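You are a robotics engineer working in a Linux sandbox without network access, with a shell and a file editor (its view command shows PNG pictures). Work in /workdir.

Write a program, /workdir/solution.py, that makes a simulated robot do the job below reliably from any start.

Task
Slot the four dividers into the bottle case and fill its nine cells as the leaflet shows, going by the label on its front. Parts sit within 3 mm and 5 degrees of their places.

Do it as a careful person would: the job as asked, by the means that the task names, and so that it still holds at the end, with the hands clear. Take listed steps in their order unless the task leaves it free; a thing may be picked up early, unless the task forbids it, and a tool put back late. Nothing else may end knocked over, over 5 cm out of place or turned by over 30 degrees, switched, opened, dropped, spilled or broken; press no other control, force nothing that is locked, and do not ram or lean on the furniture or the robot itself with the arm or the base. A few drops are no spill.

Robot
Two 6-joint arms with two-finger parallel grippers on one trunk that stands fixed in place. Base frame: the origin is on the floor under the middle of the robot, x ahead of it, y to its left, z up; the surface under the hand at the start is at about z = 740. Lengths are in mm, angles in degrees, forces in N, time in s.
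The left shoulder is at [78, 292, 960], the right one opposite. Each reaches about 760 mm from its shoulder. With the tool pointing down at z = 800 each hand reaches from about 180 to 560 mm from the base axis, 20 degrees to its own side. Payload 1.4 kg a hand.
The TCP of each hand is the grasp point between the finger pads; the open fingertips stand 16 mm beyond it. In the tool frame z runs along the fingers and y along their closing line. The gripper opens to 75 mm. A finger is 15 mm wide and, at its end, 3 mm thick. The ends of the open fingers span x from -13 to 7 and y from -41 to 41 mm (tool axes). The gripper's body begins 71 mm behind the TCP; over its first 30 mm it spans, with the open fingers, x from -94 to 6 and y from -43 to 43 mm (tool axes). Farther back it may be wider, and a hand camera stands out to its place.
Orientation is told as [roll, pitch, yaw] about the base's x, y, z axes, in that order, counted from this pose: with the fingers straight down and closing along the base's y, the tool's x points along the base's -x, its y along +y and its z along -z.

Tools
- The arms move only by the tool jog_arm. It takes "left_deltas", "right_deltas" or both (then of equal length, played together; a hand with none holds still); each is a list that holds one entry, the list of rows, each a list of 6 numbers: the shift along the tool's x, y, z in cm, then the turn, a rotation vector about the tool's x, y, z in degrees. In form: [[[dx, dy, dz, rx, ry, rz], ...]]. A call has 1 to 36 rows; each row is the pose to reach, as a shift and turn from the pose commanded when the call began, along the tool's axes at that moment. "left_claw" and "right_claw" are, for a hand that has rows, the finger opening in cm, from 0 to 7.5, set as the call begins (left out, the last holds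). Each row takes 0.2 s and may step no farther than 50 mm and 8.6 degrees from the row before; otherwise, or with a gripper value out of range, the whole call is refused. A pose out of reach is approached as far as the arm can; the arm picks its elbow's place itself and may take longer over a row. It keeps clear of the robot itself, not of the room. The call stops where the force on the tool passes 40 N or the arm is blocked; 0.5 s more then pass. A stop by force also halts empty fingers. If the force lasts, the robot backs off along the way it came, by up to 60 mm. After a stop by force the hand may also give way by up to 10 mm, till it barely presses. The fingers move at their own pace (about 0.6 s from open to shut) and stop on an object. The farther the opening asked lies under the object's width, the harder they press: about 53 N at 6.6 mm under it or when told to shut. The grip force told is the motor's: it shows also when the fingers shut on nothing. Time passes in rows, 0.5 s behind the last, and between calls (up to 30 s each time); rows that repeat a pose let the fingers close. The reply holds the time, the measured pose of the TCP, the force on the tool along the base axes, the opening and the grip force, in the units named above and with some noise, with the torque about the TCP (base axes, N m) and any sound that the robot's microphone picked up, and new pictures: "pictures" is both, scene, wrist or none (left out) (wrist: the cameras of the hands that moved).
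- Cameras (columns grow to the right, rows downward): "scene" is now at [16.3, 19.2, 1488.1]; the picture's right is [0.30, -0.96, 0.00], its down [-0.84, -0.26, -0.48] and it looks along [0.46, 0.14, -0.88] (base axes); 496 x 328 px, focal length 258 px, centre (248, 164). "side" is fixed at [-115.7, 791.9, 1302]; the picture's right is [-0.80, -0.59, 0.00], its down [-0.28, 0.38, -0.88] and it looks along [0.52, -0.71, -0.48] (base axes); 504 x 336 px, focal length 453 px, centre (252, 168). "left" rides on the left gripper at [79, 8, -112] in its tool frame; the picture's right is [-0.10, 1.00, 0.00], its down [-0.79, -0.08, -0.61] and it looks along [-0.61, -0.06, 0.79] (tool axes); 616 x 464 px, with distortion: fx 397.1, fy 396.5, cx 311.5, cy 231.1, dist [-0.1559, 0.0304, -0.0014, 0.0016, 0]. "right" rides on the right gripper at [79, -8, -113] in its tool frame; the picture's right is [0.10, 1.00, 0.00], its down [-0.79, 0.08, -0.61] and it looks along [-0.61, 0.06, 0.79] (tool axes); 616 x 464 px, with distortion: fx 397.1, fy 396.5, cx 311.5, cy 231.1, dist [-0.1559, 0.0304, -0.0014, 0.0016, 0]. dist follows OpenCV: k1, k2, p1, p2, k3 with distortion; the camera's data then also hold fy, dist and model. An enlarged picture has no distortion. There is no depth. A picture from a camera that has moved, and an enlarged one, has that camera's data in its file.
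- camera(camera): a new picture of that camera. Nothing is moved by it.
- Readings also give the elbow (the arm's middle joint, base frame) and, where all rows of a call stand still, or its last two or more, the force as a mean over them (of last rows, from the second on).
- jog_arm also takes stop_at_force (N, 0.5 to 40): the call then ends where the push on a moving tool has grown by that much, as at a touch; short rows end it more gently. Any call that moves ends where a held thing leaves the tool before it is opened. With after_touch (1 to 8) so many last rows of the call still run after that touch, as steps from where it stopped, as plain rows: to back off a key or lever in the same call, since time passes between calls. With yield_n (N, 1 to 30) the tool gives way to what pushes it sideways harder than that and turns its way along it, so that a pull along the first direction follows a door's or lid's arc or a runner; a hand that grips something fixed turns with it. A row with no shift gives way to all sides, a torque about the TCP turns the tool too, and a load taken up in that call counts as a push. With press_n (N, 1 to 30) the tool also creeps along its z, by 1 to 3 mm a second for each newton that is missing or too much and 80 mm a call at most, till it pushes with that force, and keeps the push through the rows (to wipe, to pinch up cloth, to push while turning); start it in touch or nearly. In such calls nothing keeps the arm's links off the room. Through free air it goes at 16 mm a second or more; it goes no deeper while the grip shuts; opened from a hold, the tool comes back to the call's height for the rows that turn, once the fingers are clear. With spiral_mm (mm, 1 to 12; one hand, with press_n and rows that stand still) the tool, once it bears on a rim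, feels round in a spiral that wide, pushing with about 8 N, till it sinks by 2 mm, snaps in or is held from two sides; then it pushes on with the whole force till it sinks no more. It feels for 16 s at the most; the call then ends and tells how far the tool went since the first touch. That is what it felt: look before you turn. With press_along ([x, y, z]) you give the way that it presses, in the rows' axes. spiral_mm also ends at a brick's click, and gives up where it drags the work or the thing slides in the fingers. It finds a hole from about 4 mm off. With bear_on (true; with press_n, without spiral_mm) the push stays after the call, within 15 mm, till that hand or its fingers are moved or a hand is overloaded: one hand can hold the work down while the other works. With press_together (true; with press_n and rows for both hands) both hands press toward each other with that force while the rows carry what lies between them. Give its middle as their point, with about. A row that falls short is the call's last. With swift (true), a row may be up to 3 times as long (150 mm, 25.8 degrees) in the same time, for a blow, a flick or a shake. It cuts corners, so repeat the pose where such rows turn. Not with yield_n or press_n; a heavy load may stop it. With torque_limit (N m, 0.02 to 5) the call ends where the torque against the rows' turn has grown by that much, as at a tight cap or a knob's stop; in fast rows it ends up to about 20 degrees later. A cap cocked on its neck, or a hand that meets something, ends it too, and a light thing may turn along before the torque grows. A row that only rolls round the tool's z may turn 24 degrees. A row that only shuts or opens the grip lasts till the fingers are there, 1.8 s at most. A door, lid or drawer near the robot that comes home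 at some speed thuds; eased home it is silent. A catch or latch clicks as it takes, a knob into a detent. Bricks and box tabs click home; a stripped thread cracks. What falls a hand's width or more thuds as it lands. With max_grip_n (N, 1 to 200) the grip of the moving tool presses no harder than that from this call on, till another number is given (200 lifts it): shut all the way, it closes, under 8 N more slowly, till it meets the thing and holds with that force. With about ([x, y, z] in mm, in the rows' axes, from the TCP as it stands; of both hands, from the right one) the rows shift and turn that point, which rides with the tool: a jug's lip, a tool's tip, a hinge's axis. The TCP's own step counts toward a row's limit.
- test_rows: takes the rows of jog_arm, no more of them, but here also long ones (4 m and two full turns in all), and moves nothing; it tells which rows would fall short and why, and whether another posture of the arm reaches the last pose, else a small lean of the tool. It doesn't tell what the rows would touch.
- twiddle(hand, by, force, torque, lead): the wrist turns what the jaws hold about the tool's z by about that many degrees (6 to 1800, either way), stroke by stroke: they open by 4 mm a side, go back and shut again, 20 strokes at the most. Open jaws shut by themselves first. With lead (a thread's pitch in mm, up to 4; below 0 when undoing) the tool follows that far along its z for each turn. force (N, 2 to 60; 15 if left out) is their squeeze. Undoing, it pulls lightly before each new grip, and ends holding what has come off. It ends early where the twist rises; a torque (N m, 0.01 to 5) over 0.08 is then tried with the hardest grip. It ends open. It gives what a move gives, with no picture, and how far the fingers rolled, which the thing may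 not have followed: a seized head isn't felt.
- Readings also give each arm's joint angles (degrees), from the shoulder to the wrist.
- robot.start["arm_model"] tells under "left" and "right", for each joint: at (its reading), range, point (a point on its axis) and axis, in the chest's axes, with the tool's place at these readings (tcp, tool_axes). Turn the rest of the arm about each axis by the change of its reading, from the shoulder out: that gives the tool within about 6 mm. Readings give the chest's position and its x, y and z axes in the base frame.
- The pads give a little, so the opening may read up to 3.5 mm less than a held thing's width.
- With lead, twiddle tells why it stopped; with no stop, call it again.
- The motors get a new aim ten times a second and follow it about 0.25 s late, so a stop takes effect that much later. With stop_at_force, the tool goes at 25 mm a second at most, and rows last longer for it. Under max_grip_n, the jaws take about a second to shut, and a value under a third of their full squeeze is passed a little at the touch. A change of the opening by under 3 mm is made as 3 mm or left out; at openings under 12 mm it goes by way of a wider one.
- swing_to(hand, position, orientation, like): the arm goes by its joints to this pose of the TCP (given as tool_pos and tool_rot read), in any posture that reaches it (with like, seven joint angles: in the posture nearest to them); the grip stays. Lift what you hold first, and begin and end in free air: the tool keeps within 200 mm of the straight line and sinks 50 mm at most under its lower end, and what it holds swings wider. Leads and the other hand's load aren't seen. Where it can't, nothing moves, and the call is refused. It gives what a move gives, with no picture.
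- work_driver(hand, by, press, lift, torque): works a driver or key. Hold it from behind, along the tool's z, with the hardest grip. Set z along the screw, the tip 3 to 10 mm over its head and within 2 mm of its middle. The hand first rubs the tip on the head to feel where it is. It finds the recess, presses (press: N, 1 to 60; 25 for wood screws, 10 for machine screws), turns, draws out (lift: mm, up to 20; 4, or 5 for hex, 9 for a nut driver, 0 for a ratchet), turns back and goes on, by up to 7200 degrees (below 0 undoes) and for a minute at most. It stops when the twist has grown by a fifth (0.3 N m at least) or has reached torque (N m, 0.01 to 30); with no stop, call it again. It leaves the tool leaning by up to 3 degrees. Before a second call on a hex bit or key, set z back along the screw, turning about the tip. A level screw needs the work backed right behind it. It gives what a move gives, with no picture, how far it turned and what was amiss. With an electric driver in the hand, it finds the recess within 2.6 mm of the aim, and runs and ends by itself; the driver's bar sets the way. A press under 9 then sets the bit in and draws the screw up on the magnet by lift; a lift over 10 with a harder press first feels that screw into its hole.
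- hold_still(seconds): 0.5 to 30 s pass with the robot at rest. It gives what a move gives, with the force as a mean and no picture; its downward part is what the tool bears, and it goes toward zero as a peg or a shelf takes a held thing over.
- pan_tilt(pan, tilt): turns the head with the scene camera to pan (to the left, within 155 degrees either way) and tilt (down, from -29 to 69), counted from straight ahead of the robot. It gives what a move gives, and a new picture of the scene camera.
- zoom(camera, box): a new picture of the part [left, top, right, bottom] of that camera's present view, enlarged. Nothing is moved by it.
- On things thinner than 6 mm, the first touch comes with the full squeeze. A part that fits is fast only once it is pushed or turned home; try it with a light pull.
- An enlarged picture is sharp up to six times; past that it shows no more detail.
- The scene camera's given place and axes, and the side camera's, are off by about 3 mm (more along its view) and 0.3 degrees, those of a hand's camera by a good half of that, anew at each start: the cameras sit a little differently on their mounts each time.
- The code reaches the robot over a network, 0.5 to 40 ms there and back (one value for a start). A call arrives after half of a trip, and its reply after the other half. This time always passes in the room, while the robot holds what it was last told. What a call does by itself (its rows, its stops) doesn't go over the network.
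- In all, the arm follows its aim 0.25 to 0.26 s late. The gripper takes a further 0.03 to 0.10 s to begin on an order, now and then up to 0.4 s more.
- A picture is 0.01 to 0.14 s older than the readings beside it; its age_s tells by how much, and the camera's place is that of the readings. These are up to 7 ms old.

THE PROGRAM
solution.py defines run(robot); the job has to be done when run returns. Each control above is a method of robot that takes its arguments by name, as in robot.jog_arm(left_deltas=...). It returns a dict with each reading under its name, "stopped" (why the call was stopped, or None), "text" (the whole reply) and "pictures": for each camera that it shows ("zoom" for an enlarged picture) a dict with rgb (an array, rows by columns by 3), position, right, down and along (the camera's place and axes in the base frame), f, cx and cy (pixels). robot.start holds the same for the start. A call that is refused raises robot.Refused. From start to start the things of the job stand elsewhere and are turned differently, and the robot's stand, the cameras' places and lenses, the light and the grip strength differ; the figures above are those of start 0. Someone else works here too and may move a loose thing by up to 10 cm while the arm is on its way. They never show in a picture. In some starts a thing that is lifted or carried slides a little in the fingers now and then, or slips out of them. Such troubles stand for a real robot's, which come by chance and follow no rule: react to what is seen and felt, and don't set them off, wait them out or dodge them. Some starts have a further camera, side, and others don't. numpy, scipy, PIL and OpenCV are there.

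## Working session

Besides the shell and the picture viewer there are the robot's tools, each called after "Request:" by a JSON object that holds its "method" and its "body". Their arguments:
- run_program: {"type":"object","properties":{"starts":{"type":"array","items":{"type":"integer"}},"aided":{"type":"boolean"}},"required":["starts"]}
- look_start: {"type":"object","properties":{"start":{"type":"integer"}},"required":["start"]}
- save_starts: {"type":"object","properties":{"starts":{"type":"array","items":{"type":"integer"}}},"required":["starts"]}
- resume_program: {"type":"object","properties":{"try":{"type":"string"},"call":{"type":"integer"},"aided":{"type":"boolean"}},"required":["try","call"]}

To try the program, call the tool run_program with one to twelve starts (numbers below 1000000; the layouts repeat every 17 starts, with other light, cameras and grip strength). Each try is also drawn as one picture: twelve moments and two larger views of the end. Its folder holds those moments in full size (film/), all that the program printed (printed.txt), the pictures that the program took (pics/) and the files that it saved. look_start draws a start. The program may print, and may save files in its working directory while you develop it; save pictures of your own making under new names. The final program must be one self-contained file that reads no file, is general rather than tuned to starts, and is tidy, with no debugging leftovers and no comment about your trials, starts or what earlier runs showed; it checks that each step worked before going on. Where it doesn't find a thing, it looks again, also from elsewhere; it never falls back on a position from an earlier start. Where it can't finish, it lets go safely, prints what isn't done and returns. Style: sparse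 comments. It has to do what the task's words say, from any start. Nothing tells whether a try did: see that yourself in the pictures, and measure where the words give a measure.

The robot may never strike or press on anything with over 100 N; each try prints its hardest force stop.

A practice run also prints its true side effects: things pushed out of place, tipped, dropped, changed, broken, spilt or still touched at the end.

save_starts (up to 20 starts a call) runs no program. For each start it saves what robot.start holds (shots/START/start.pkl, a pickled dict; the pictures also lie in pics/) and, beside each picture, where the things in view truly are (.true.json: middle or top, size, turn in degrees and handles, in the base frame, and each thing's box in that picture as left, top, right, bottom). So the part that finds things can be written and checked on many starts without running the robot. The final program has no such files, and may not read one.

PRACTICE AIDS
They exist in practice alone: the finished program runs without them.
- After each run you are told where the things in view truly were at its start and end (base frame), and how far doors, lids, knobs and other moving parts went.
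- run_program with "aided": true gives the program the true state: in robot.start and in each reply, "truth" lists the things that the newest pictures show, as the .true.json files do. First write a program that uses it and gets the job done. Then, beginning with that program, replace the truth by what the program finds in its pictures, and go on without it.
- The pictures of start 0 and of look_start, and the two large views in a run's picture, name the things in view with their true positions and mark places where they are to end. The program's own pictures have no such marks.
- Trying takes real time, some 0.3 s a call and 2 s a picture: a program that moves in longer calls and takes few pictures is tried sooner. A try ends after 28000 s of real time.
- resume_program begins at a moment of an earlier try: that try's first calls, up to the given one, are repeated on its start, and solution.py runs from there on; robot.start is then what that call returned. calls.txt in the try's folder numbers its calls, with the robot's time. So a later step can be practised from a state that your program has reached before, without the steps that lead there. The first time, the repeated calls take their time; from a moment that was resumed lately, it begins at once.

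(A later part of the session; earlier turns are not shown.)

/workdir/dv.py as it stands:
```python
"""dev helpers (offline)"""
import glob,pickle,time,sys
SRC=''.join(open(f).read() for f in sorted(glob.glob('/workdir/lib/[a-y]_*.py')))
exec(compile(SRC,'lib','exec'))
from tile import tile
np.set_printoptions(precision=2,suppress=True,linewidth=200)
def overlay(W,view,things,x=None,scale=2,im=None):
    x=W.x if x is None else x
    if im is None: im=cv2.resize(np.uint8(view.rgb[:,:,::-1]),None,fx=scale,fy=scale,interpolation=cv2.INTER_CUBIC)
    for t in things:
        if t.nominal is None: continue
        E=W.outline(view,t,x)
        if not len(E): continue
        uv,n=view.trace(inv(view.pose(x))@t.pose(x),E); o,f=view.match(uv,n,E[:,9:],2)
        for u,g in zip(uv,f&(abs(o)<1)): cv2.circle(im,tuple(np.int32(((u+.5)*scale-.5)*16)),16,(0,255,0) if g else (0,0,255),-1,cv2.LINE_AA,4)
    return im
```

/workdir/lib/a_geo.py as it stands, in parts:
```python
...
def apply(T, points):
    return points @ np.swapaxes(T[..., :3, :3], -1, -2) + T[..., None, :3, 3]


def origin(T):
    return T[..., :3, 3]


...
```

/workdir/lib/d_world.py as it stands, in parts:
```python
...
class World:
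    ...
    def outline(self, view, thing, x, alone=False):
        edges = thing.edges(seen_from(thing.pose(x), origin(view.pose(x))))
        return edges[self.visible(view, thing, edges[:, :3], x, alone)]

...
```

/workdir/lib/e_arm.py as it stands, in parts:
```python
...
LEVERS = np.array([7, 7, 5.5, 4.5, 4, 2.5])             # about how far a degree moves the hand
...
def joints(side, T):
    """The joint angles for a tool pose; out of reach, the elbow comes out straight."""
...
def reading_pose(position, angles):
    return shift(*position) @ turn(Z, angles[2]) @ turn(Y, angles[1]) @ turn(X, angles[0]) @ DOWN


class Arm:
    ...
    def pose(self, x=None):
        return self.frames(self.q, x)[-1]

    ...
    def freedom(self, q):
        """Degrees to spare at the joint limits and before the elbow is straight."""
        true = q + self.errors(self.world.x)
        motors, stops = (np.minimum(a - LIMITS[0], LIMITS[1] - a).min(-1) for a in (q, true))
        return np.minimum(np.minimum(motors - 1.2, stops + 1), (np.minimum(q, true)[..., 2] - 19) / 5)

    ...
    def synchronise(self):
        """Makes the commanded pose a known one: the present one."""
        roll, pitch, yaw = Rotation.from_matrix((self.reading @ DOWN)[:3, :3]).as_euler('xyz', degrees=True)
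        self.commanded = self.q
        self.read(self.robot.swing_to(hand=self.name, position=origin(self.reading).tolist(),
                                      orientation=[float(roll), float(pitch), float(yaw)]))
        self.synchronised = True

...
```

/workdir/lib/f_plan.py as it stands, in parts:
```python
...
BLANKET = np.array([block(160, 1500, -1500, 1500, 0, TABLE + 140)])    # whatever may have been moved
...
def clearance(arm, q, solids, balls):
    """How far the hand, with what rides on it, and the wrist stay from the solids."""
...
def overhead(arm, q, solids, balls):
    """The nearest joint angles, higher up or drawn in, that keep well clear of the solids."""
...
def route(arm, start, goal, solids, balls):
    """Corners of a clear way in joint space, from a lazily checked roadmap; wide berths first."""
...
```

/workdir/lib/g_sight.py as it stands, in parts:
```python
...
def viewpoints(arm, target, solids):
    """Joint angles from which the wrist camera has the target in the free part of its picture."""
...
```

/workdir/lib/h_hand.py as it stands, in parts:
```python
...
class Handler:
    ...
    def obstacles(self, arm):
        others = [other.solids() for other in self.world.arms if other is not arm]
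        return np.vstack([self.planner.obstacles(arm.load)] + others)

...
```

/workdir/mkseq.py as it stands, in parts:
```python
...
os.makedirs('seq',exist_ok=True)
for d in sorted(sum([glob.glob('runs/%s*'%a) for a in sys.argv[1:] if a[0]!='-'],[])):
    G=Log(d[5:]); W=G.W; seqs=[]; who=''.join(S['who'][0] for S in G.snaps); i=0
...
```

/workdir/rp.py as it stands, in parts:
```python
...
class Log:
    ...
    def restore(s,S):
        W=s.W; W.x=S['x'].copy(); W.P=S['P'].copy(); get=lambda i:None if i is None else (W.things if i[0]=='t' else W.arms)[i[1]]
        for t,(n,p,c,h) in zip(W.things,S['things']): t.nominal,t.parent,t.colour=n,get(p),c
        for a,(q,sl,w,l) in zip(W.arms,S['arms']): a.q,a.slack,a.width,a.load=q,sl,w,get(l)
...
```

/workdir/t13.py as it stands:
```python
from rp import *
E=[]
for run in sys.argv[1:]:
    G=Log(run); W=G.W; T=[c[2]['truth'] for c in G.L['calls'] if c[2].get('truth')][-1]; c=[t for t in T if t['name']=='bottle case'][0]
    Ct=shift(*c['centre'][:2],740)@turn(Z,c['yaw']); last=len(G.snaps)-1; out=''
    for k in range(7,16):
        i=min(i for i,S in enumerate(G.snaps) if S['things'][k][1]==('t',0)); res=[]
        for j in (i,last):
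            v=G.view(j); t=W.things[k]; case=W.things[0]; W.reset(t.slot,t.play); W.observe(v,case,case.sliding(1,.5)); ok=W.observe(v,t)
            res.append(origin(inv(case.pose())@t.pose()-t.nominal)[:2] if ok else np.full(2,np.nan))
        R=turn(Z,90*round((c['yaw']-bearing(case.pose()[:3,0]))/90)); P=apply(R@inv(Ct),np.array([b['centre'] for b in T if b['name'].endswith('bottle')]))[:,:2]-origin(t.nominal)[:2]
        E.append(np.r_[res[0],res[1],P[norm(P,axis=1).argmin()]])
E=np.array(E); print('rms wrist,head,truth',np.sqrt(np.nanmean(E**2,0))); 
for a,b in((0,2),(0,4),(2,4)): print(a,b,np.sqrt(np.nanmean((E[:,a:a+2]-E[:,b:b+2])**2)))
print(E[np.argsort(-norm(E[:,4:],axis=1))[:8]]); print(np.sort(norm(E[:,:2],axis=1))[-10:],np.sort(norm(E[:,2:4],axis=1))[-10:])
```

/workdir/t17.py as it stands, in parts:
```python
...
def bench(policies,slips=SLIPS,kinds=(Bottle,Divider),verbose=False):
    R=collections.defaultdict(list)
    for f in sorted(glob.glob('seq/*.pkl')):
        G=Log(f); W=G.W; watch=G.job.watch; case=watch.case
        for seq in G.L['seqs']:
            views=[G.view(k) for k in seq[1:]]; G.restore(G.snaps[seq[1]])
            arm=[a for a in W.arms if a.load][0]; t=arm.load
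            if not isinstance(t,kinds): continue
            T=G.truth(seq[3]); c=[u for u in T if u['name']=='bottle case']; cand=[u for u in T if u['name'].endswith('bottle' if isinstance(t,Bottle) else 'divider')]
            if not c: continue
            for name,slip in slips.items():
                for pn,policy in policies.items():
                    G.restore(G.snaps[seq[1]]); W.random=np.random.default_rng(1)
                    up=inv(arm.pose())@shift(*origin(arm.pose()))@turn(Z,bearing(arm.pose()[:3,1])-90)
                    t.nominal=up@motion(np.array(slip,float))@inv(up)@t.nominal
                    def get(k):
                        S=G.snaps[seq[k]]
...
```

View /workdir/pics/a.png

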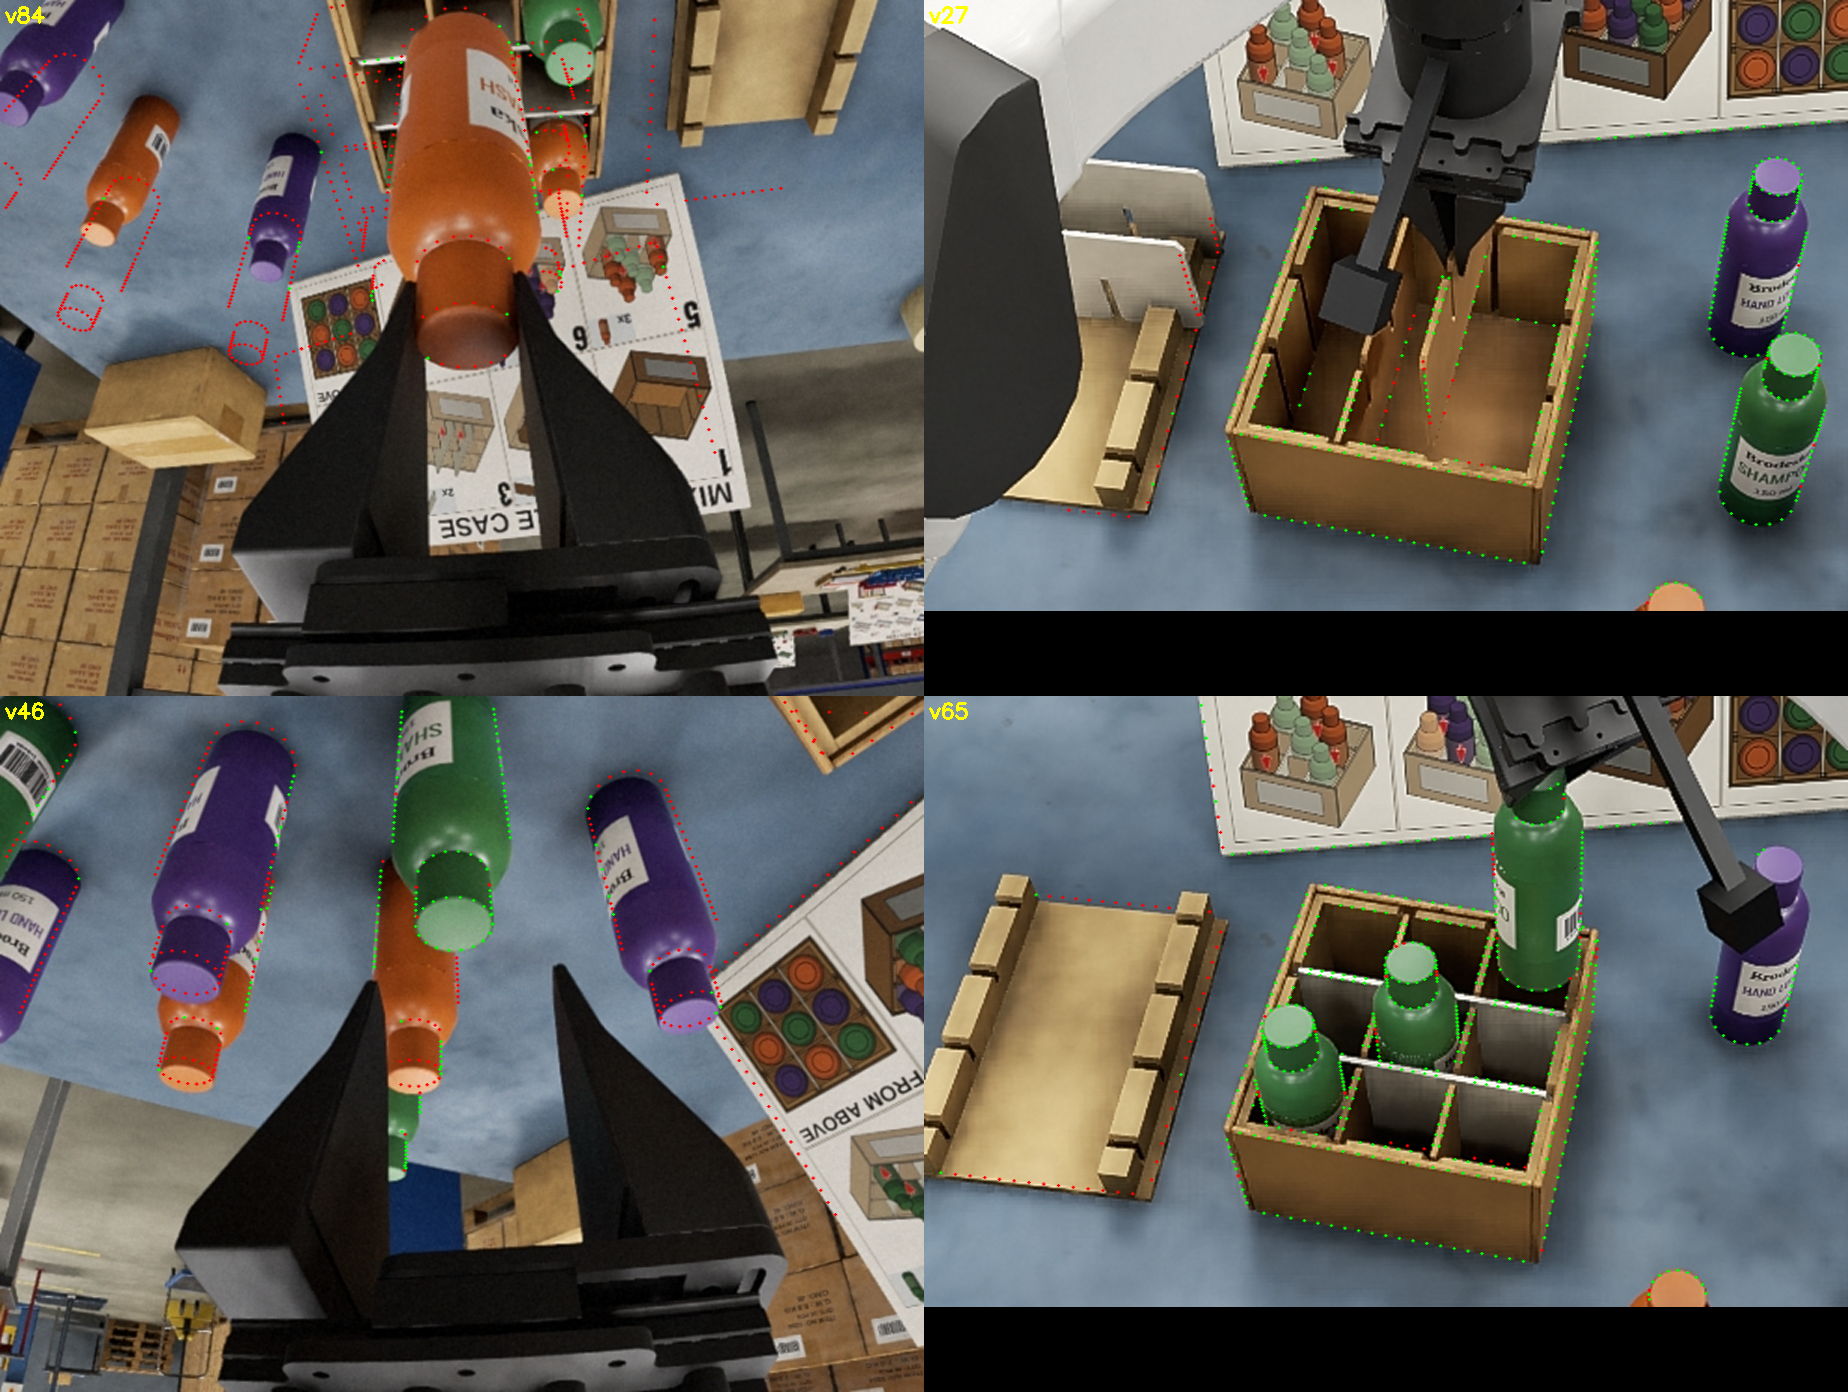

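```bash
cd /workdir && export OMP_NUM_THREADS=1 && cat > t19.py <<'EOF'
from rp import *
G=Log(sys.argv[1]); W=G.W; name=sys.argv[2]; arm=[a for a in W.arms if a.name==name][0]
for i in map(int,sys.argv[3:]):
    S=G.snaps[i]; G.restore(S); k=S['call']-1
    while name+'_joint angles' not in G.L['calls'][k][2]: k-=1
    r=G.L['calls'][k][2]
    print(i,S['who'],'q',arm.q,'told',r[name+'_joint angles'],'\n   off',W.x[arm.offsets],'back',W.x[arm.backlash],'slack',arm.slack,'drift',W.x[arm.drift],'free %.1f'%arm.freedom(arm.q))
print('base',W.x[arm.base],'lens',W.x[arm.lens])
EOF
python3 t19.py 016_start46 left 12 46 82 83 84 86 87 88 123 124 125 126; sed -n '/ v121 /,/ v127 /p' runs/016_start46/log.txt | cut -c1-140
```

```text
12 left q [ 72.11  12.52  92.94  71.84 117.45  98.95] told [72.0, 12.5, 0.0, 93.0, 71.7, 117.5, 98.8] 
   off [-0.08 -0.39  0.08  7.67  1.74 -1.49] back [ 0.1  -0.02  0.    0.02  0.17  0.06] slack [ 1. -1.  1.  1.  1.  1.] drift [-0.  0. -0. -0. -0. -0.] free 9.5
46 left q [46.7  46.14 48.65 57.35 86.82 -1.42] told [46.6, 46.3, 0.0, 48.5, 57.4, 86.8, -1.6] 
   off [ 0.07  0.24 -0.8   8.03  1.54 -1.31] back [ 0.18  0.16 -0.1   0.02  0.11  0.15] slack [ 1.  1. -1. -1.  1.  1.] drift [-0.01  0.01  0.01  0.01  0.01 -0.  ] free 5.8
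82 left q [33.53 33.5  71.35 53.83 94.39 28.11] told [33.5, 33.6, 0.0, 71.3, 53.7, 94.3, 28.1] 
   off [ 0.12  0.35 -0.73  7.92  1.48 -1.3 ] back [ 0.19  0.13 -0.08  0.04  0.11  0.15] slack [ 1.  1. -1. -1.  1.  1.] drift [ 0.  0.  0.  0. -0.  0.] free 10.3
83 head q [32.41  8.9  76.33 73.75 94.24 26.44] told [32.4, 8.9, 0.0, 76.4, 73.7, 94.2, 26.5] 
   off [ 0.12  0.35 -0.73  7.92  1.48 -1.3 ] back [ 0.19  0.13 -0.08  0.04  0.11  0.15] slack [ 1. -1.  1. -1.  1.  1.] drift [-0.  0.  0.  0.  0. -0.] free 7.3
84 left q [32.48  8.79 76.45 73.5  94.31 26.52] told [32.4, 8.9, 0.0, 76.4, 73.7, 94.2, 26.5] 
   off [ 0.12  0.35 -0.73  7.92  1.48 -1.3 ] back [ 0.19  0.13 -0.08  0.04  0.11  0.15] slack [ 1. -1.  1. -1.  1.  1.] drift [-0.  0.  0.  0.  0. -0.] free 7.5
86 head q [32.03  8.67 77.5  72.12 94.23 26.52] told [32.0, 8.7, 0.0, 77.4, 72.2, 94.3, 26.6] 
   off [ 0.12  0.35 -0.73  7.92  1.48 -1.3 ] back [ 0.19  0.13 -0.08  0.04  0.11  0.15] slack [ 1.  1. -1.  1.  1.  1.] drift [-0.  0.  0.  0.  0. -0.] free 9.0
87 left q [32.08  8.68 77.39 72.29 94.34 26.65] told [32.0, 8.7, 0.0, 77.4, 72.2, 94.3, 26.6] 
   off [ 0.12  0.35 -0.73  7.92  1.48 -1.3 ] back [ 0.19  0.13 -0.08  0.04  0.11  0.15] slack [ 1.  1. -1.  1.  1.  1.] drift [-0.  0.  0.  0.  0. -0.] free 8.8
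88 left q [29.2  20.49 79.14 59.33 92.97 23.48] told [29.1, 20.6, 0.0, 79.1, 59.2, 92.9, 23.4] 
   off [ 0.12  0.35 -0.72  7.91  1.49 -1.31] back [ 0.19  0.13 -0.08  0.04  0.11  0.15] slack [-1.  1.  1. -1. -1. -1.] drift [ 0.   -0.01 -0.01  0.   -0.    0.  ] free 11.9
123 left q [38.94 46.31 57.13 33.68 87.5   0.77] told [38.9, 46.5, 0.0, 56.9, 33.7, 87.4, 0.7] 
   off [ 0.14  0.4  -0.67  7.85  1.46 -1.27] back [ 0.21  0.13 -0.07  0.04  0.11  0.15] slack [ 1.    1.    1.   -1.   -0.13  1.  ] drift [-0.    0.06  0.04  0.02  0.01 -0.  ] free 7.5
124 head q [ 33.77   3.91  87.22  49.79 102.63  24.45] told [33.8, 3.9, 0.0, 87.3, 49.7, 102.7, 24.5] 
   off [ 0.14  0.4  -0.68  7.86  1.46 -1.28] back [ 0.21  0.13 -0.07  0.05  0.11  0.15] slack [-1. -1.  1. -1.  1.  1.] drift [-0.  0.  0.  0.  0. -0.] free 13.5
125 left q [ 33.91   3.78  87.31  49.81 102.8   24.57] told [33.8, 3.9, 0.0, 87.3, 49.7, 102.7, 24.5] 
   off [ 0.14  0.4  -0.68  7.86  1.46 -1.28] back [ 0.21  0.13 -0.07  0.05  0.11  0.15] slack [-1. -1.  1. -1.  1.  1.] drift [-0.  0.  0.  0.  0. -0.] free 13.5
126 left q [27.51 22.41 81.01 36.52 99.4  20.08] told [27.4, 22.6, 0.0, 80.9, 36.4, 99.3, 20.0] 
   off [ 0.14  0.4  -0.68  7.86  1.46 -1.29] back [ 0.21  0.13 -0.07  0.04  0.11  0.15] slack [-0.86  1.    1.   -1.   -0.17 -0.99] drift [-0.  0.  0.  0.  0. -0.] free 12.3
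base [39.26 -3.29 -6.51  0.86 -0.28  0.03] lens [-0.68 -3.07 -2.05 -0.11  0.32  0.05]
```

```bash
cd /workdir && export OMP_NUM_THREADS=1 && python3 t13.py 015_start37 015_start39 015_start40 016_start44 016_start45 016_start46 016_start47 014_start36 014_start41 014_start42; grep -h -o "('left', array(.*" runs/01[3-6]*/log.txt | sed 's/array//g' | cut -c1-60; grep -c "TAKE.*74[3-9]\.\]" runs/01[56]*/log.txt
```

```text
rms wrist,head,truth [1.07 0.84 1.   0.83 1.28 1.04]
0 2 0.7060959830233778
0 4 0.8634233547107164
2 4 0.5762351522697503
[[ 1.16  0.63  2.22  1.37  3.36  0.93]
 [ 2.01  0.35  1.89  0.44  2.82 -0.69]
 [-1.96 -0.99 -0.59  1.73 -0.97  2.66]
 [ 1.88  0.01  1.77  0.18  2.8   0.12]
 [-1.58  0.94 -1.31  0.44 -2.62  0.75]
 [-1.31 -1.63 -1.03 -1.7  -1.2  -2.17]
 [-1.16 -0.82 -0.77 -1.28 -1.39 -2.01]
 [-0.23  0.2  -1.36  1.04 -2.32  0.37]]
[1.9  2.01 2.04 2.09 2.19 2.19 2.3  2.35 2.86 2.88] [1.83 1.87 1.88 1.89 1.95 1.98 2.09 2.09 2.19 2.61]
('left', ([-0.11,  0.77, -0.22, -1.23, -0.34, -0.41]), ([-8.
('left', ([-0.16,  0.92,  0.37, -1.57, -0.27,  1.17]), ([-8.
('left', ([-0.01,  0.01,  0.23, -4.17, -0.42,  1.77]), ([-21
('left', ([-0.33,  0.2 ,  0.46,  5.87, -0.7 ,  2.15]), ([22.
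('left', ([-0.07,  0.07,  0.78, -2.96, -0.68, -0.04]), ([-6.
('left', ([ 0.15,  0.01,  0.77,  0.89,  0.06, -1.09]), ([ 2.
('left', ([-0.01,  0.48, -0.58,  0.47,  0.08,  4.57]), ([ 0.
('left', ([ 0.35,  0.56, -0.08,  3.39, -0.98, -0.14]), ([14.
('left', ([ 0.58,  0.22,  0.5 , -1.33,  1.5 ,  1.99]), ([-2.
('left', ([ 0.37,  0.93, -0.19, -1.37,  0.7 , -2.61]), ([-6.
('left', ([-0.46,  0.91,  0.19, -0.04, -2.2 , -3.68]), ([-2.
('left', ([-0.05, -0.15,  0.02,  7.58,  1.6 , -1.46]), ([40.
('left', ([-0.55,  0.6 , -0.33, -3.05, -2.93,  2.76]), ([-17
runs/015_start37/log.txt:5
runs/015_start39/log.txt:5
runs/015_start40/log.txt:4
runs/016_start44/log.txt:4
runs/016_start45/log.txt:6
runs/016_start46/log.txt:6
runs/016_start47/log.txt:6
```

```bash
cd /workdir && export OMP_NUM_THREADS=1 && cat > t20.py <<'EOF'
from rp import *
G=Log(sys.argv[1]); name=sys.argv[2]
for k in range(int(sys.argv[3]),int(sys.argv[4])):
    n,a,r,_=G.L['calls'][k]
    rows=a.get(name+'_deltas'); p=list(r.get('pictures',{}).values())
    print(k+1,n,r.get('time_s'),len(rows[0]) if rows else '',np.array(rows[0][-1]) if rows else '',r.get(name+'_tool_pos'),r.get(name+'_tool_rot'),r.get(name+'_wrist_force'),r.get(name+'_torque'),r.get(name+'_gripper_width'),p[0].get('age_s') if p else '',[(u['centre'],u.get('tilt')) for u in r.get('truth') or [] if u['centre'][2]>830 and 'bottle' in u['name']])
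EOF
python3 t20.py 016_start46 left 312 328; python3 rp.py 016_start46 83 85 124 125
```

```text
313 jog_arm 545.2 5 [-0.62 -0.18 -0.71  0.3  -0.64 -0.05] [460.9, 32.1, 895.1] [-6.6, -21.0, -3.8] [2.2, -2.9, -3.0] [-0.04, -0.05, 0.06] 44.0  []
314 jog_arm 547.2 6 [-0. -0. -0. -0. -0. -0.] [461.2, 32.8, 895.7] [-6.6, -21.1, -3.8] [3.9, -3.8, -1.3] [0.01, -0.03, 0.04] 23.9  []
315 jog_arm 550.1 12 [-2.98 -0.75 -6.63 -0.8   1.48  0.32] [462.2, 33.5, 986.4] [-6.7, -21.1, -4.0] [-10.7, 7.1, -6.6] [-0.07, -0.02, 0.03] 23.9  [([465.0, 47.0, 905.0], 0)]
316 jog_arm 552.4 8 [-1.46 -1.61 -9.95  5.17 -7.4   5.52] [450.4, 31.7, 1071.6] [-9.4, -28.2, -7.8] [-0.1, 0.3, -4.9] [-0.08, -0.22, 0.09] 23.9  [([462.0, 43.0, 983.0], 7)]
317 jog_arm 554.1 6 [-1.92  1.26  3.5  -2.34 -1.05 -6.6 ] [477.5, 29.1, 1065.9] [-12.2, -29.9, -2.0] [-6.0, 3.5, -4.2] [-0.13, -0.12, -0.11] 23.9  [([487.0, 36.0, 976.0], 10)]
318 jog_arm 556.4 8 [10.78  5.54 -7.92 -3.66  6.7   0.81] [351.4, 106.4, 1061.6] [-6.0, -20.6, -4.1] [6.0, -3.4, 2.6] [0.0, 0.13, -0.1] 23.9  [([376.0, 107.0, 1010.0], 6)]
319 zoom None   None None None None None 0.134 [([376.0, 107.0, 1009.0], 6)]
320 camera None   None None None None None 0.14 [([373.0, 109.0, 1003.0], 4)]
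321 jog_arm 560.6 16 [ 14.18  38.57  -9.75 -23.43  -3.58 -40.25] [224.5, 508.0, 1056.6] [-0.5, -22.1, 41.0] [4.3, 2.3, 2.6] [-0.03, 0.05, 0.07] 23.9  [([229.0, 479.0, 980.0], 1)]
322 zoom None   None None None None None 0.124 [([229.0, 479.0, 980.0], 1)]
323 jog_arm 564.7 16 [ 14.84 -39.44  -6.4   22.44   4.42  40.47] [355.3, 106.6, 1058.5] [-6.4, -21.2, -3.5] [-4.7, 4.9, -6.3] [-0.05, -0.05, -0.11] 23.9  [([362.0, 120.0, 979.0], 0)]
324 zoom None   None None None None None 0.124 [([362.0, 120.0, 979.0], 0)]
325 camera None   None None None None None 0.121 [([362.0, 120.0, 979.0], 0)]
326 jog_arm 567.5 9 [-3.89 -0.4   8.34  0.76  0.06  0.53] [414.9, 88.7, 996.0] [-5.7, -20.7, -3.7] [-8.7, 3.4, -5.9] [0.06, 0.0, 0.05] 23.9  [([418.0, 101.0, 917.0], 1)]
327 jog_arm 569.2 6 [ 0.51  0.53 -0.24  0.72 -1.09 -0.09] [416.8, 90.7, 985.6] [-6.1, -20.4, -4.1] [7.0, -5.7, 0.5] [0.02, 0.03, 0.09] 23.9  [([419.0, 102.0, 904.0], 1)]
328 camera None   None None None None None 0.112 [([419.0, 102.0, 904.0], 1)]
```

View /workdir/pics/a.png

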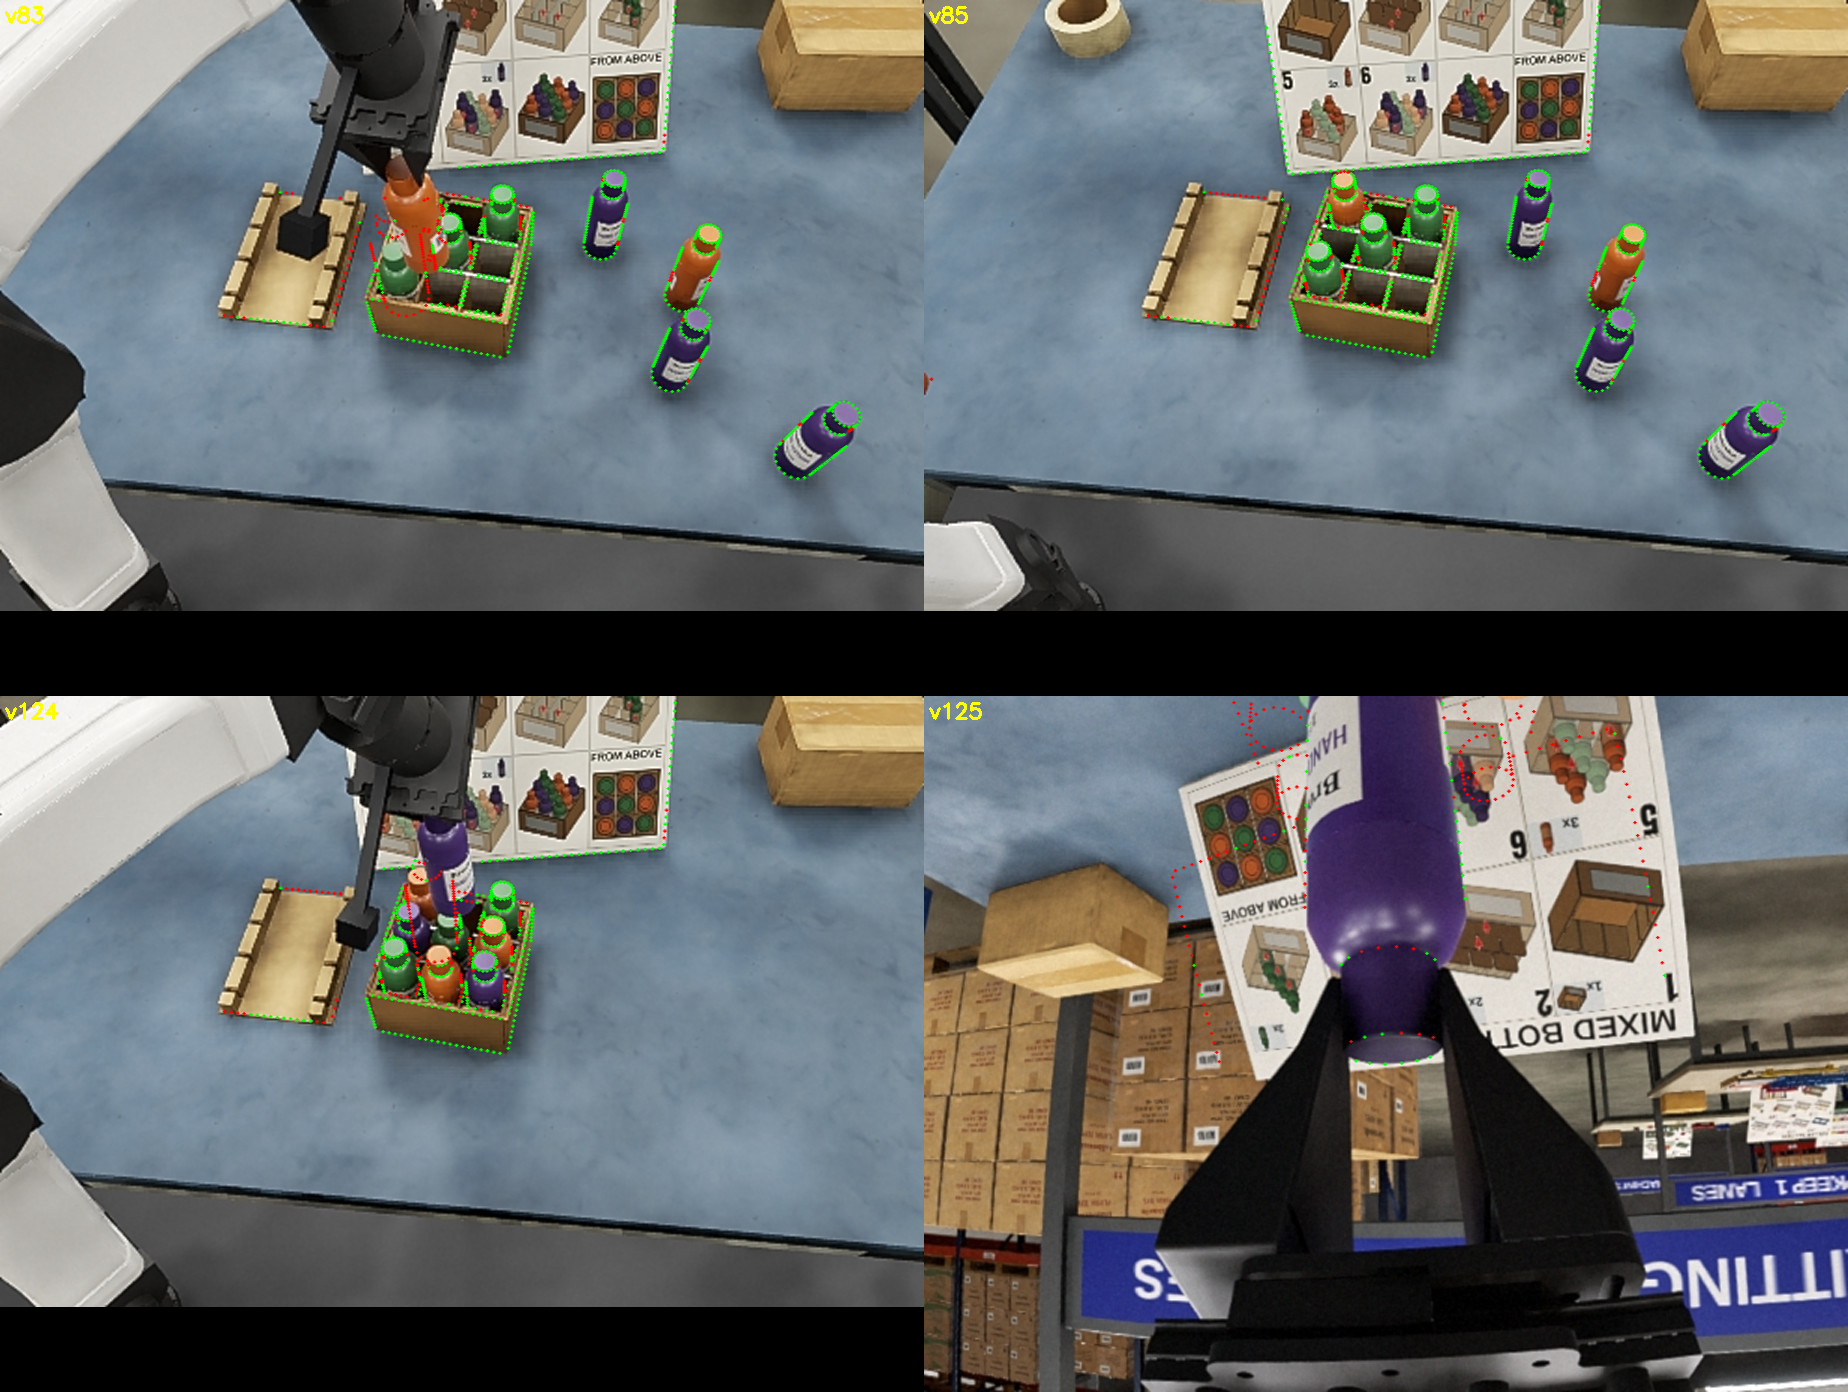

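```bash
cd /workdir && export OMP_NUM_THREADS=1 && cat > t21.py <<'EOF'
"""truth of the load after every jog against the model"""
from rp import *
rows=[]
for d in sorted(sum([glob.glob('runs/%s*'%a) for a in sys.argv[1:] if a[0]!='-'],[])):
    G=Log(d[5:]); W=G.W; C=G.L['calls']; q={}; 
    for k,(n,a,r,_) in enumerate(C):
        if n not in('jog_arm','swing_to'): continue
        for arm in W.arms:
            if arm.name+'_deltas' not in a: continue
            now=joints(arm.side,reading_pose(r[arm.name+'_tool_pos'],r[arm.name+'_tool_rot'])); before=q.get(arm.name,now); q[arm.name]=now
            S=[S for S in G.snaps if S['call']>k][:1]
            if not S or not 1<r[arm.name+'_gripper_width']<25: continue
            G.restore(S[0])
            if not arm.load: continue
            t=arm.load; arm.q=now; T=r.get('truth') or []
            c=[u for u in T if u['name']=='bottle case']; cand=[u for u in T if u['name'].endswith('bottle' if isinstance(t,Bottle) else 'divider')]
            if not c or not cand: continue
            mid=apply(t.pose(),np.array([[0,0,t.height/2]]))[0]-origin(G.job.case.pose())-[0,0,43]
            u=min(cand,key=lambda u:norm(np.subtract(u['centre'],c[0]['centre'])-mid)); e=np.subtract(u['centre'],c[0]['centre'])-mid
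            nr=len(a[arm.name+'_deltas'][0]); rows.append((d[5:],k+1,arm.name,norm(e),e,now-before,now,nr))
print(len(rows),np.percentile([r[3] for r in rows],[50,90,97,99]))
for r in rows:
    if 7<r[3]<70: print(r[0],r[1],r[2][0],r[4].round(),'dq',r[5].round(),'q',r[6].round(),r[7])
print('big elbow moves')
for r in rows:
    if r[5][2]>22 and r[3]<=7: print(r[0],r[1],r[2][0],r[4].round(),'dq',r[5].round(),'q',r[6].round(),r[7])
EOF
python3 t21.py 013 014 015 016 | cut -c1-130 | head -90
```

```text
1421 [ 2.32  4.77  6.66 12.35]
013_start4 238 r [-6.  6. -2.] dq [-0.  2. -8.  8. -0. -0.] q [-7. 63. 32. 54. 92.  7.] 7
013_start9 119 l [14. -3. 22.] dq [ -0.   6. -15.  11.  -0.  -0.] q [ -3.  73.  22.  82. 114.  67.] 8
013_start9 120 l [-12.  -2.  -3.] dq [ 0. -5.  4. -2. -0.  0.] q [ -3.  69.  26.  80. 114.  67.] 7
013_start9 121 l [-15.  -2. -17.] dq [  0. -19.   9.   4.   0.   1.] q [ -2.  49.  35.  84. 114.  67.] 10
013_start9 173 l [-6. -4. -1.] dq [-0. -2.  1.  2.  0.  0.] q [  0.  66.  33.  76. 119.  69.] 6
014_start36 132 l [-3. -7. -6.] dq [ -0.  -8. -15.   8.  -0.  -0.] q [ -9.  48.  34.  75. 100.  72.] 10
014_start36 360 l [2. 6. 2.] dq [ 0.  0. -1.  0.  0.  0.] q [32. 53. 53. 38. 91. -0.] 6
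014_start36 387 l [6. 7. 2.] dq [ 0.  0. -0.  0. -0. -0.] q [58. 56. 48. 34. 88. -4.] 6
014_start36 388 l [5. 5. 1.] dq [-0.  1. -6.  5.  0.  0.] q [58. 57. 42. 39. 89. -4.] 7
014_start41 411 l [-5. -0.  5.] dq [-0.  9. -7. -7.  0. -2.] q [14. 31. 54. 76. 92.  3.] 8
014_start41 412 l [-4.  1.  6.] dq [-0.  2.  4. -2. -0.  1.] q [14. 33. 58. 74. 92.  5.] 6
015_start37 213 r [-7.  2. -1.] dq [ -0. -10. -16.  14.   0.  -0.] q [ 3. 29. 55. 66. 92.  2.] 11
015_start37 331 r [ 1. -0. -7.] dq [-0. -1.  4. -3. -0. -0.] q [53. 43. 47. 79. 94. 15.] 6
015_start39 79 l [-6.  0. -6.] dq [ -3.  20. -15.   5.  -5.  -3.] q [41. 49. 48. 84. 88. 41.] 9
015_start39 80 l [-7.  1. -5.] dq [-0.  0.  2. -1. -0. -0.] q [41. 50. 50. 84. 88. 40.] 6
015_start39 83 l [-13.   1.  -6.] dq [-1.  0.  2. -1. -3. -0.] q [40. 50. 53. 83. 85. 40.] 8
015_start39 84 l [-13.   1.  -6.] dq [ 0.  0.  0. -1.  0.  0.] q [40. 50. 53. 82. 86. 41.] 5
015_start39 85 l [-12.   2.  -6.] dq [-0. -1.  4. -3. -1. -0.] q [40. 49. 57. 79. 85. 40.] 7
015_start39 86 l [ -3.   2. -17.] dq [ 0. -0.  4. -1. -2.  0.] q [40. 49. 60. 78. 83. 40.] 7
015_start39 87 l [ -4.   1. -10.] dq [ -1.  -9. -12.   3.   0.  -1.] q [40. 40. 48. 81. 83. 40.] 9
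015_start39 88 l [ -5.  -7. -15.] dq [-85. -53.  64. -18.   7. -44.] q [-45. -13. 112.  63.  90.  -4.] 19
015_start39 90 l [ -9.   6. -11.] dq [ 27.   6.  -7.   8.  11. -25.] q [-18.  -7. 104.  71. 101. -30.] 12
015_start39 91 l [ 3. 18. -7.] dq [ 37.  19. -10.   3.  -1. -29.] q [ 19.  12.  94.  74.  99. -59.] 14
015_start39 94 l [ 2. 17. -6.] dq [ -4.   3.  21. -25.   0.  -5.] q [ 15.  15. 115.  49. 100. -63.] 10
015_start39 95 l [ 2. 17. -6.] dq [-1.  1.  2. -3.  0. -1.] q [ 14.  16. 117.  46. 100. -64.] 6
015_start39 115 l [ 9.  3. -1.] dq [ 36.  23. -31.   5.   8. 115.] q [44. 30. 63. 80. 94. 44.] 16
015_start39 407 r [ 2. -4.  7.] dq [ 1.  5.  6. -5. -1.  1.] q [ 53.  32.  60.  78.  82. -34.] 8
016_start44 171 l [7. 3. 0.] dq [ 0.  0. -0. -0.  0.  0.] q [55. 49. 58. 54. 87. -1.] 6
016_start46 99 l [-1. -6. -5.] dq [-0. -3. -4.  6. -0. -0.] q [-5. 39. 79. 54. 92. 85.] 7
016_start46 128 l [-3. -9.  3.] dq [ 0. -0.  0. -0. -0. -0.] q [-4. 56. 57. 59. 93. 86.] 6
016_start46 129 l [-4. -9. -1.] dq [-0. -2. -6.  8. -0.  0.] q [-4. 55. 50. 67. 93. 86.] 7
016_start46 130 l [-9. -9. -7.] dq [ -1.  -6. -18.   5.  -0.  -1.] q [-4. 48. 33. 72. 93. 85.] 10
016_start46 131 l [-6.  1. -4.] dq [ 18.  -8.   9.   4.  -6. -94.] q [14. 41. 42. 76. 87. -9.] 21
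016_start46 189 l [6. 4. 3.] dq [ 0.  0. -1.  0.  0.  0.] q [69. 53. 48. 50. 88.  1.] 6
016_start46 190 l [6. 4. 3.] dq [-0.  1. -8.  6. -0. -0.] q [69. 54. 41. 57. 88.  1.] 7
016_start46 318 l [ 23. -15.  29.] dq [  0. -30.  41.  -0.   1.   1.] q [32.  9. 76. 74. 94. 26.] 8
016_start46 470 l [ 21. -12.  34.] dq [ -5. -40.  52.  -0.  16.  24.] q [ 34.   4.  87.  50. 103.  24.] 10
big elbow moves
013_start1 154 l [ 0. -0. -0.] dq [ 16. -14.  26.  -6.  -2. -30.] q [19. 22. 76. 75. 95. 30.] 11
013_start1 182 l [2. 1. 1.] dq [-15. -34.  41.   3.  -1.  -3.] q [23.  2. 87. 73. 88. -5.] 10
013_start1 209 l [-1.  0.  0.] dq [-43. -34.  42.   3.   0.  -2.] q [ 5.  3. 87. 66. 89. -3.] 14
013_start1 241 r [0. 2. 1.] dq [ 30. -38.  60. -22.  -9.  -5.] q [ 38.  11. 104.   2.  74. -12.] 14
013_start1 302 l [1. 0. 1.] dq [-35. -21.  26.   6.  -2. -14.] q [ 10.   8.  80.  84.  87. -18.] 11
013_start1 392 r [1. 2. 1.] dq [ 17. -42.  53. -12.  -8. -10.] q [ 41.  -3. 104.  28.  93.   1.] 10
013_start1 490 r [1. 3. 1.] dq [ 17. -25.  35.  -9.   3.   7.] q [41.  9. 83. 51. 92.  1.] 9
013_start1 508 l [1. 1. 0.] dq [-25. -21.  29.   2.   5.  25.] q [19. 13. 74. 84. 95. 29.] 12
013_start1 536 r [1. 1. 1.] dq [ 12. -47.  62. -16.   1.   2.] q [ 41.  -4. 105.  27.  92.   1.] 11
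013_start4 240 r [0. 1. 1.] dq [ 44. -39.  48.   1. -12. -15.] q [36.  5. 87. 57. 81. -9.] 15
013_start9 122 l [-0. -0.  1.] dq [ 20. -42.  60. -27. -16. -52.] q [18.  7. 95. 57. 98. 15.] 15
013_start9 175 l [-2.  1.  1.] dq [ 26. -44.  63. -33. -15. -47.] q [ 27.   5.  99.  51. 104.  23.] 15
013_start9 261 r [ 1.  0. -0.] dq [ 52. -35.  45. -10.   0.   2.] q [54.  2. 96. 36. 91.  3.] 16
013_start9 311 l [1. 0. 1.] dq [-15. -21.  28.   6.   7.  24.] q [22. 12. 75. 83. 96. 19.] 11
013_start9 387 r [-1. -0. -1.] dq [ 38. -35.  46. -11.  -2.  -2.] q [48.  1. 93. 50. 87. -2.] 13
013_start9 432 l [-0. -1.  0.] dq [-34. -56.  68.  -1.   3.   5.] q [ 14. -11. 102.  62.  92.   2.] 14
013_start9 507 r [ 0.  0. -0.] dq [ 29. -48.  61. -13.  -1.  -0.] q [ 48.  -8. 106.  36.  87.  -2.] 12
014_start36 163 l [ 2. -0.  2.] dq [-37. -32.  44.   2.  -1.  -1.] q [25.  7. 81. 68. 91. -1.] 13
014_start36 189 l [ 2. -0. -1.] dq [-28. -17.  23.   6.  -1.  -2.] q [ 9. 19. 67. 69. 92.  3.] 11
014_start36 290 l [1. 1. 0.] dq [-27. -22.  31.   3.  -5. -10.] q [17. 17. 69. 63. 88. -8.] 11
014_start36 363 l [2. 1. 1.] dq [-10. -50.  58.   7.  12.  23.] q [ 22. -12. 100.  59. 103.  22.] 12
014_start36 390 l [2. 1. 1.] dq [-23. -41.  53.   5.  23.  37.] q [ 35.   4.  87.  55. 112.  33.] 14
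014_start36 421 r [-1.  0. -4.] dq [  48.  -15.   58. -111.    2.    7.] q [ 62.  11. 111. -32.  95.  -0.] 17
014_start41 164 l [ 0.  0. -0.] dq [  25.  -14.   27.   -2.   -8. -124.] q [ 15.  31.  64.  83.  85. -84.] 27
014_start41 209 l [ 1. -1.  2.] dq [-44. -54.  64.  -1.  -1.  -3.] q [  7. -11.  99.  68.  90.  -2.] 15
014_start41 238 l [1. 0. 1.] dq [ -6. -51.  64.  -4.   3.   4.] q [21. -4. 98. 54. 91.  1.] 11
014_start41 315 l [-1. -0.  1.] dq [ -2. -36.  47.   5.  12.  37.] q [ 31.   3.  85.  79. 104.  40.] 11
014_start41 434 l [-2. -1.  0.] dq [-33. -21.  28.   5.   2.   8.] q [15.  8. 79. 84. 92.  6.] 11
014_start41 506 r [ 2. -0. -1.] dq [ 24. -48.  58.  -9.  -4.  -4.] q [ 48. -12. 115.  18.  89.   3.] 12
014_start42 146 l [ 1. -0.  0.] dq [ 15. -12.  23.  -3.  -8. -47.] q [ 16.  19.  80.  70.  87. -15.] 14
014_start42 213 l [-1. -1.  1.] dq [-25. -47.  58.  -1.   2.   2.] q [18. -1. 93. 52. 93.  6.] 12
014_start42 338 l [ 0. -2.  0.] dq [-29. -25.  35.  -3.  -2. -11.] q [ 19.  11.  76.  82.  87. -12.] 10
014_start42 365 r [0. 0. 0.] dq [ 35. -54.  63. -11.  11.  11.] q [ 40. -16. 118.  18.  88.   5.] 14
014_start42 459 l [-1. -1. -0.] dq [-36. -17.  23.   6.  -2. -17.] q [ 11.  14.  72.  83.  86. -20.] 11
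014_start42 484 r [ 1. -0.  0.] dq [ 23. -41.  56. -14.   1.   3.] q [41. -2. 97. 39. 89.  6.] 11
015_start37 158 l [ 1. -0.  3.] dq [-18. -51.  51.   1.   2.   7.] q [ 39. -11.  88.  84.  90.  -0.] 11
015_start37 161 l [-1. -1.  2.] dq [ -0.   2.  23. -20.  -0.   0.] q [ 38.  -9. 111.  64.  90.  -0.] 10
015_start37 382 l [-1. -1.  2.] dq [-17. -51.  66.   7.  -0.  -2.] q [ 29. -11. 100.  67.  87. -10.] 12
015_start39 260 r [-1. -1.  0.] dq [ 35. -20.  26.  -4.  -4. -14.] q [ 55.  19.  65.  70.  85. -12.] 12
015_start40 178 l [-0. -0.  1.] dq [-28. -28.  39.  -4.  -1.  -6.] q [30. 12. 74. 80. 89.  1.] 10
015_start40 325 r [-0. -0.  0.] dq [ 28. -23.  27.   6.   1.   1.] q [50. -3. 98. 60. 90.  1.] 10
016_start44 118 l [ 0. -0. -0.] dq [ 21. -19.  26.  -1.   0.  -1.] q [  8.  24.  71.  69. 100.  43.] 9
016_start44 147 l [-0. -1.  0.] dq [ 38. -32.  46.  -0.   1.   8.] q [ 31.  14.  87.  65. 109.  56.] 13
016_start44 175 l [ 2. -1.  1.] dq [-37. -28.  37.   4.   3.   6.] q [17.  6. 83. 73. 89.  4.] 12
016_start44 282 l [ 1. -0. -0.] dq [-24. -23.  31.   4.   1.  -1.] q [17.  6. 82. 83. 89.  3.] 10
016_start44 355 r [-0. -1. -1.] dq [ 32. -55.  70. -16.   1.   2.] q [ 44. -12. 120.  10.  86.  -7.] 14
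016_start44 404 l [ 1. -0. -1.] dq [-31. -26.  39.  -1.  -3.  -8.] q [15. 13. 76. 68. 84. -7.] 11
016_start44 481 r [ 0.  1. -1.] dq [ 22. -54.  64. -12.   2.   2.] q [ 45. -14. 121.  12.  94.   0.] 12
016_start46 165 l [ 4. -3.  2.] dq [-26. -37.  53.   5.  -2.  -2.] q [21.  1. 87. 66. 86. -4.] 12
016_start46 193 l [ 2. -2.  2.] dq [-42. -30.  43.   2.  -2.   2.] q [27. 10. 77. 66. 87.  2.] 14
016_start46 408 l [ 1. -3.  0.] dq [-36. -33.  44.   2.   3.   7.] q [22.  3. 87. 59. 90.  7.] 13
```

```bash
cd /workdir && export OMP_NUM_THREADS=1 && cat > t22.py <<'EOF'
from rp import *
import rp,dv
G=Log('016_start47'); W=G.W; j=G.job; S=G.snaps[9]; G.restore(S); W.x=S['fits'][-1][4]
arm=j.arms[0]; j.visited[arm]=[G.snaps[8]['arms'][0][0],arm.q]; j.label.votes[:]=[-1,0,1,0]
for seed in range(3):
    W.random=np.random.default_rng(seed); G.restore(S); W.x=S['fits'][-1][4]
    solids=j.handler.obstacles(arm); cov=np.vstack([solids,BLANKET]); balls=arm.outline()
    q=viewpoints(arm,origin(j.case.pose())+[0,0,50],cov); sc=norm((q[:,None]-j.visited[arm])*LEVERS,axis=2).min(1)
    a=overhead(arm,arm.q,cov,balls); print('now',arm.q,clearance(arm,np.array([arm.q,a]),cov,balls),arm.freedom(arm.q))
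    for k in np.argsort(-sc)[:3]:
        g=overhead(arm,q[k],cov,balls); t=time.time(); r=route(arm,a,g,cov,balls); print(g,clearance(arm,g[None],cov,balls),None if r is None else len(r),round(time.time()-t,1))
EOF
python3 t22.py; python3 t20.py 016_start47 left 19 26
```

```text
now [-46.95 -17.4  123.36  78.34  63.48 -95.72] [62.63 62.63] 8.459074695389805
[ 76.78 -25.26 128.34  80.74 122.42  88.93] [36.67] None 4.6
[ 48.54   5.13 102.65  76.63 112.5   90.71] [63.05] 2 0.2
[ 47.86  -3.33 111.31  72.56 112.34  79.37] [63.05] 2 0.2
now [-46.95 -17.4  123.36  78.34  63.48 -95.72] [62.63 62.63] 8.459074695389805
[ 76.78 -25.26 128.34  80.74 122.42  88.93] [36.67] None 4.7
[ 48.54   5.13 102.65  76.63 112.5   90.71] [63.05] 2 0.2
[ 47.86  -3.33 111.31  72.56 112.34  79.37] [63.05] 3 1.1
now [-46.95 -17.4  123.36  78.34  63.48 -95.72] [62.63 62.63] 8.459074695389805
[ 76.78 -25.26 128.34  80.74 122.42  88.93] [36.67] 2 3.8
[ 48.54   5.13 102.65  76.63 112.5   90.71] [63.05] 2 0.1
[ 47.86  -3.33 111.31  72.56 112.34  79.37] [63.05] 2 0.3
20 jog_arm 43.4 14 [  8.91 -22.07   0.99   8.06  14.79  64.79] [313.0, 256.9, 957.6] [-0.2, 0.5, -24.5] [-5.2, 1.1, -3.6] [-0.06, -0.07, 0.05] 75.0  []
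21 camera None   None None None None None 0.018 []
22 jog_arm 46.7 11 [ 16.18   8.35   0.06   7.6  -27.89  21.83] [207.8, 406.3, 960.7] [-1.9, -26.7, -47.2] [3.1, 1.6, 1.7] [0.04, 0.01, 0.01] 75.0  []
23 camera None   None None None None None 0.015 []
24 jog_arm 56.0 18 [  0.95   7.99  -4.14 -33.81  14.04 -79.33] [242.3, 471.5, 986.7] [3.4, -10.9, 36.4] [-5.2, -2.3, -2.4] [-0.11, 0.03, -0.02] 75.0  []
25 zoom None   None None None None None 0.016 []
26 zoom None   None None None None None 0.04 []
```

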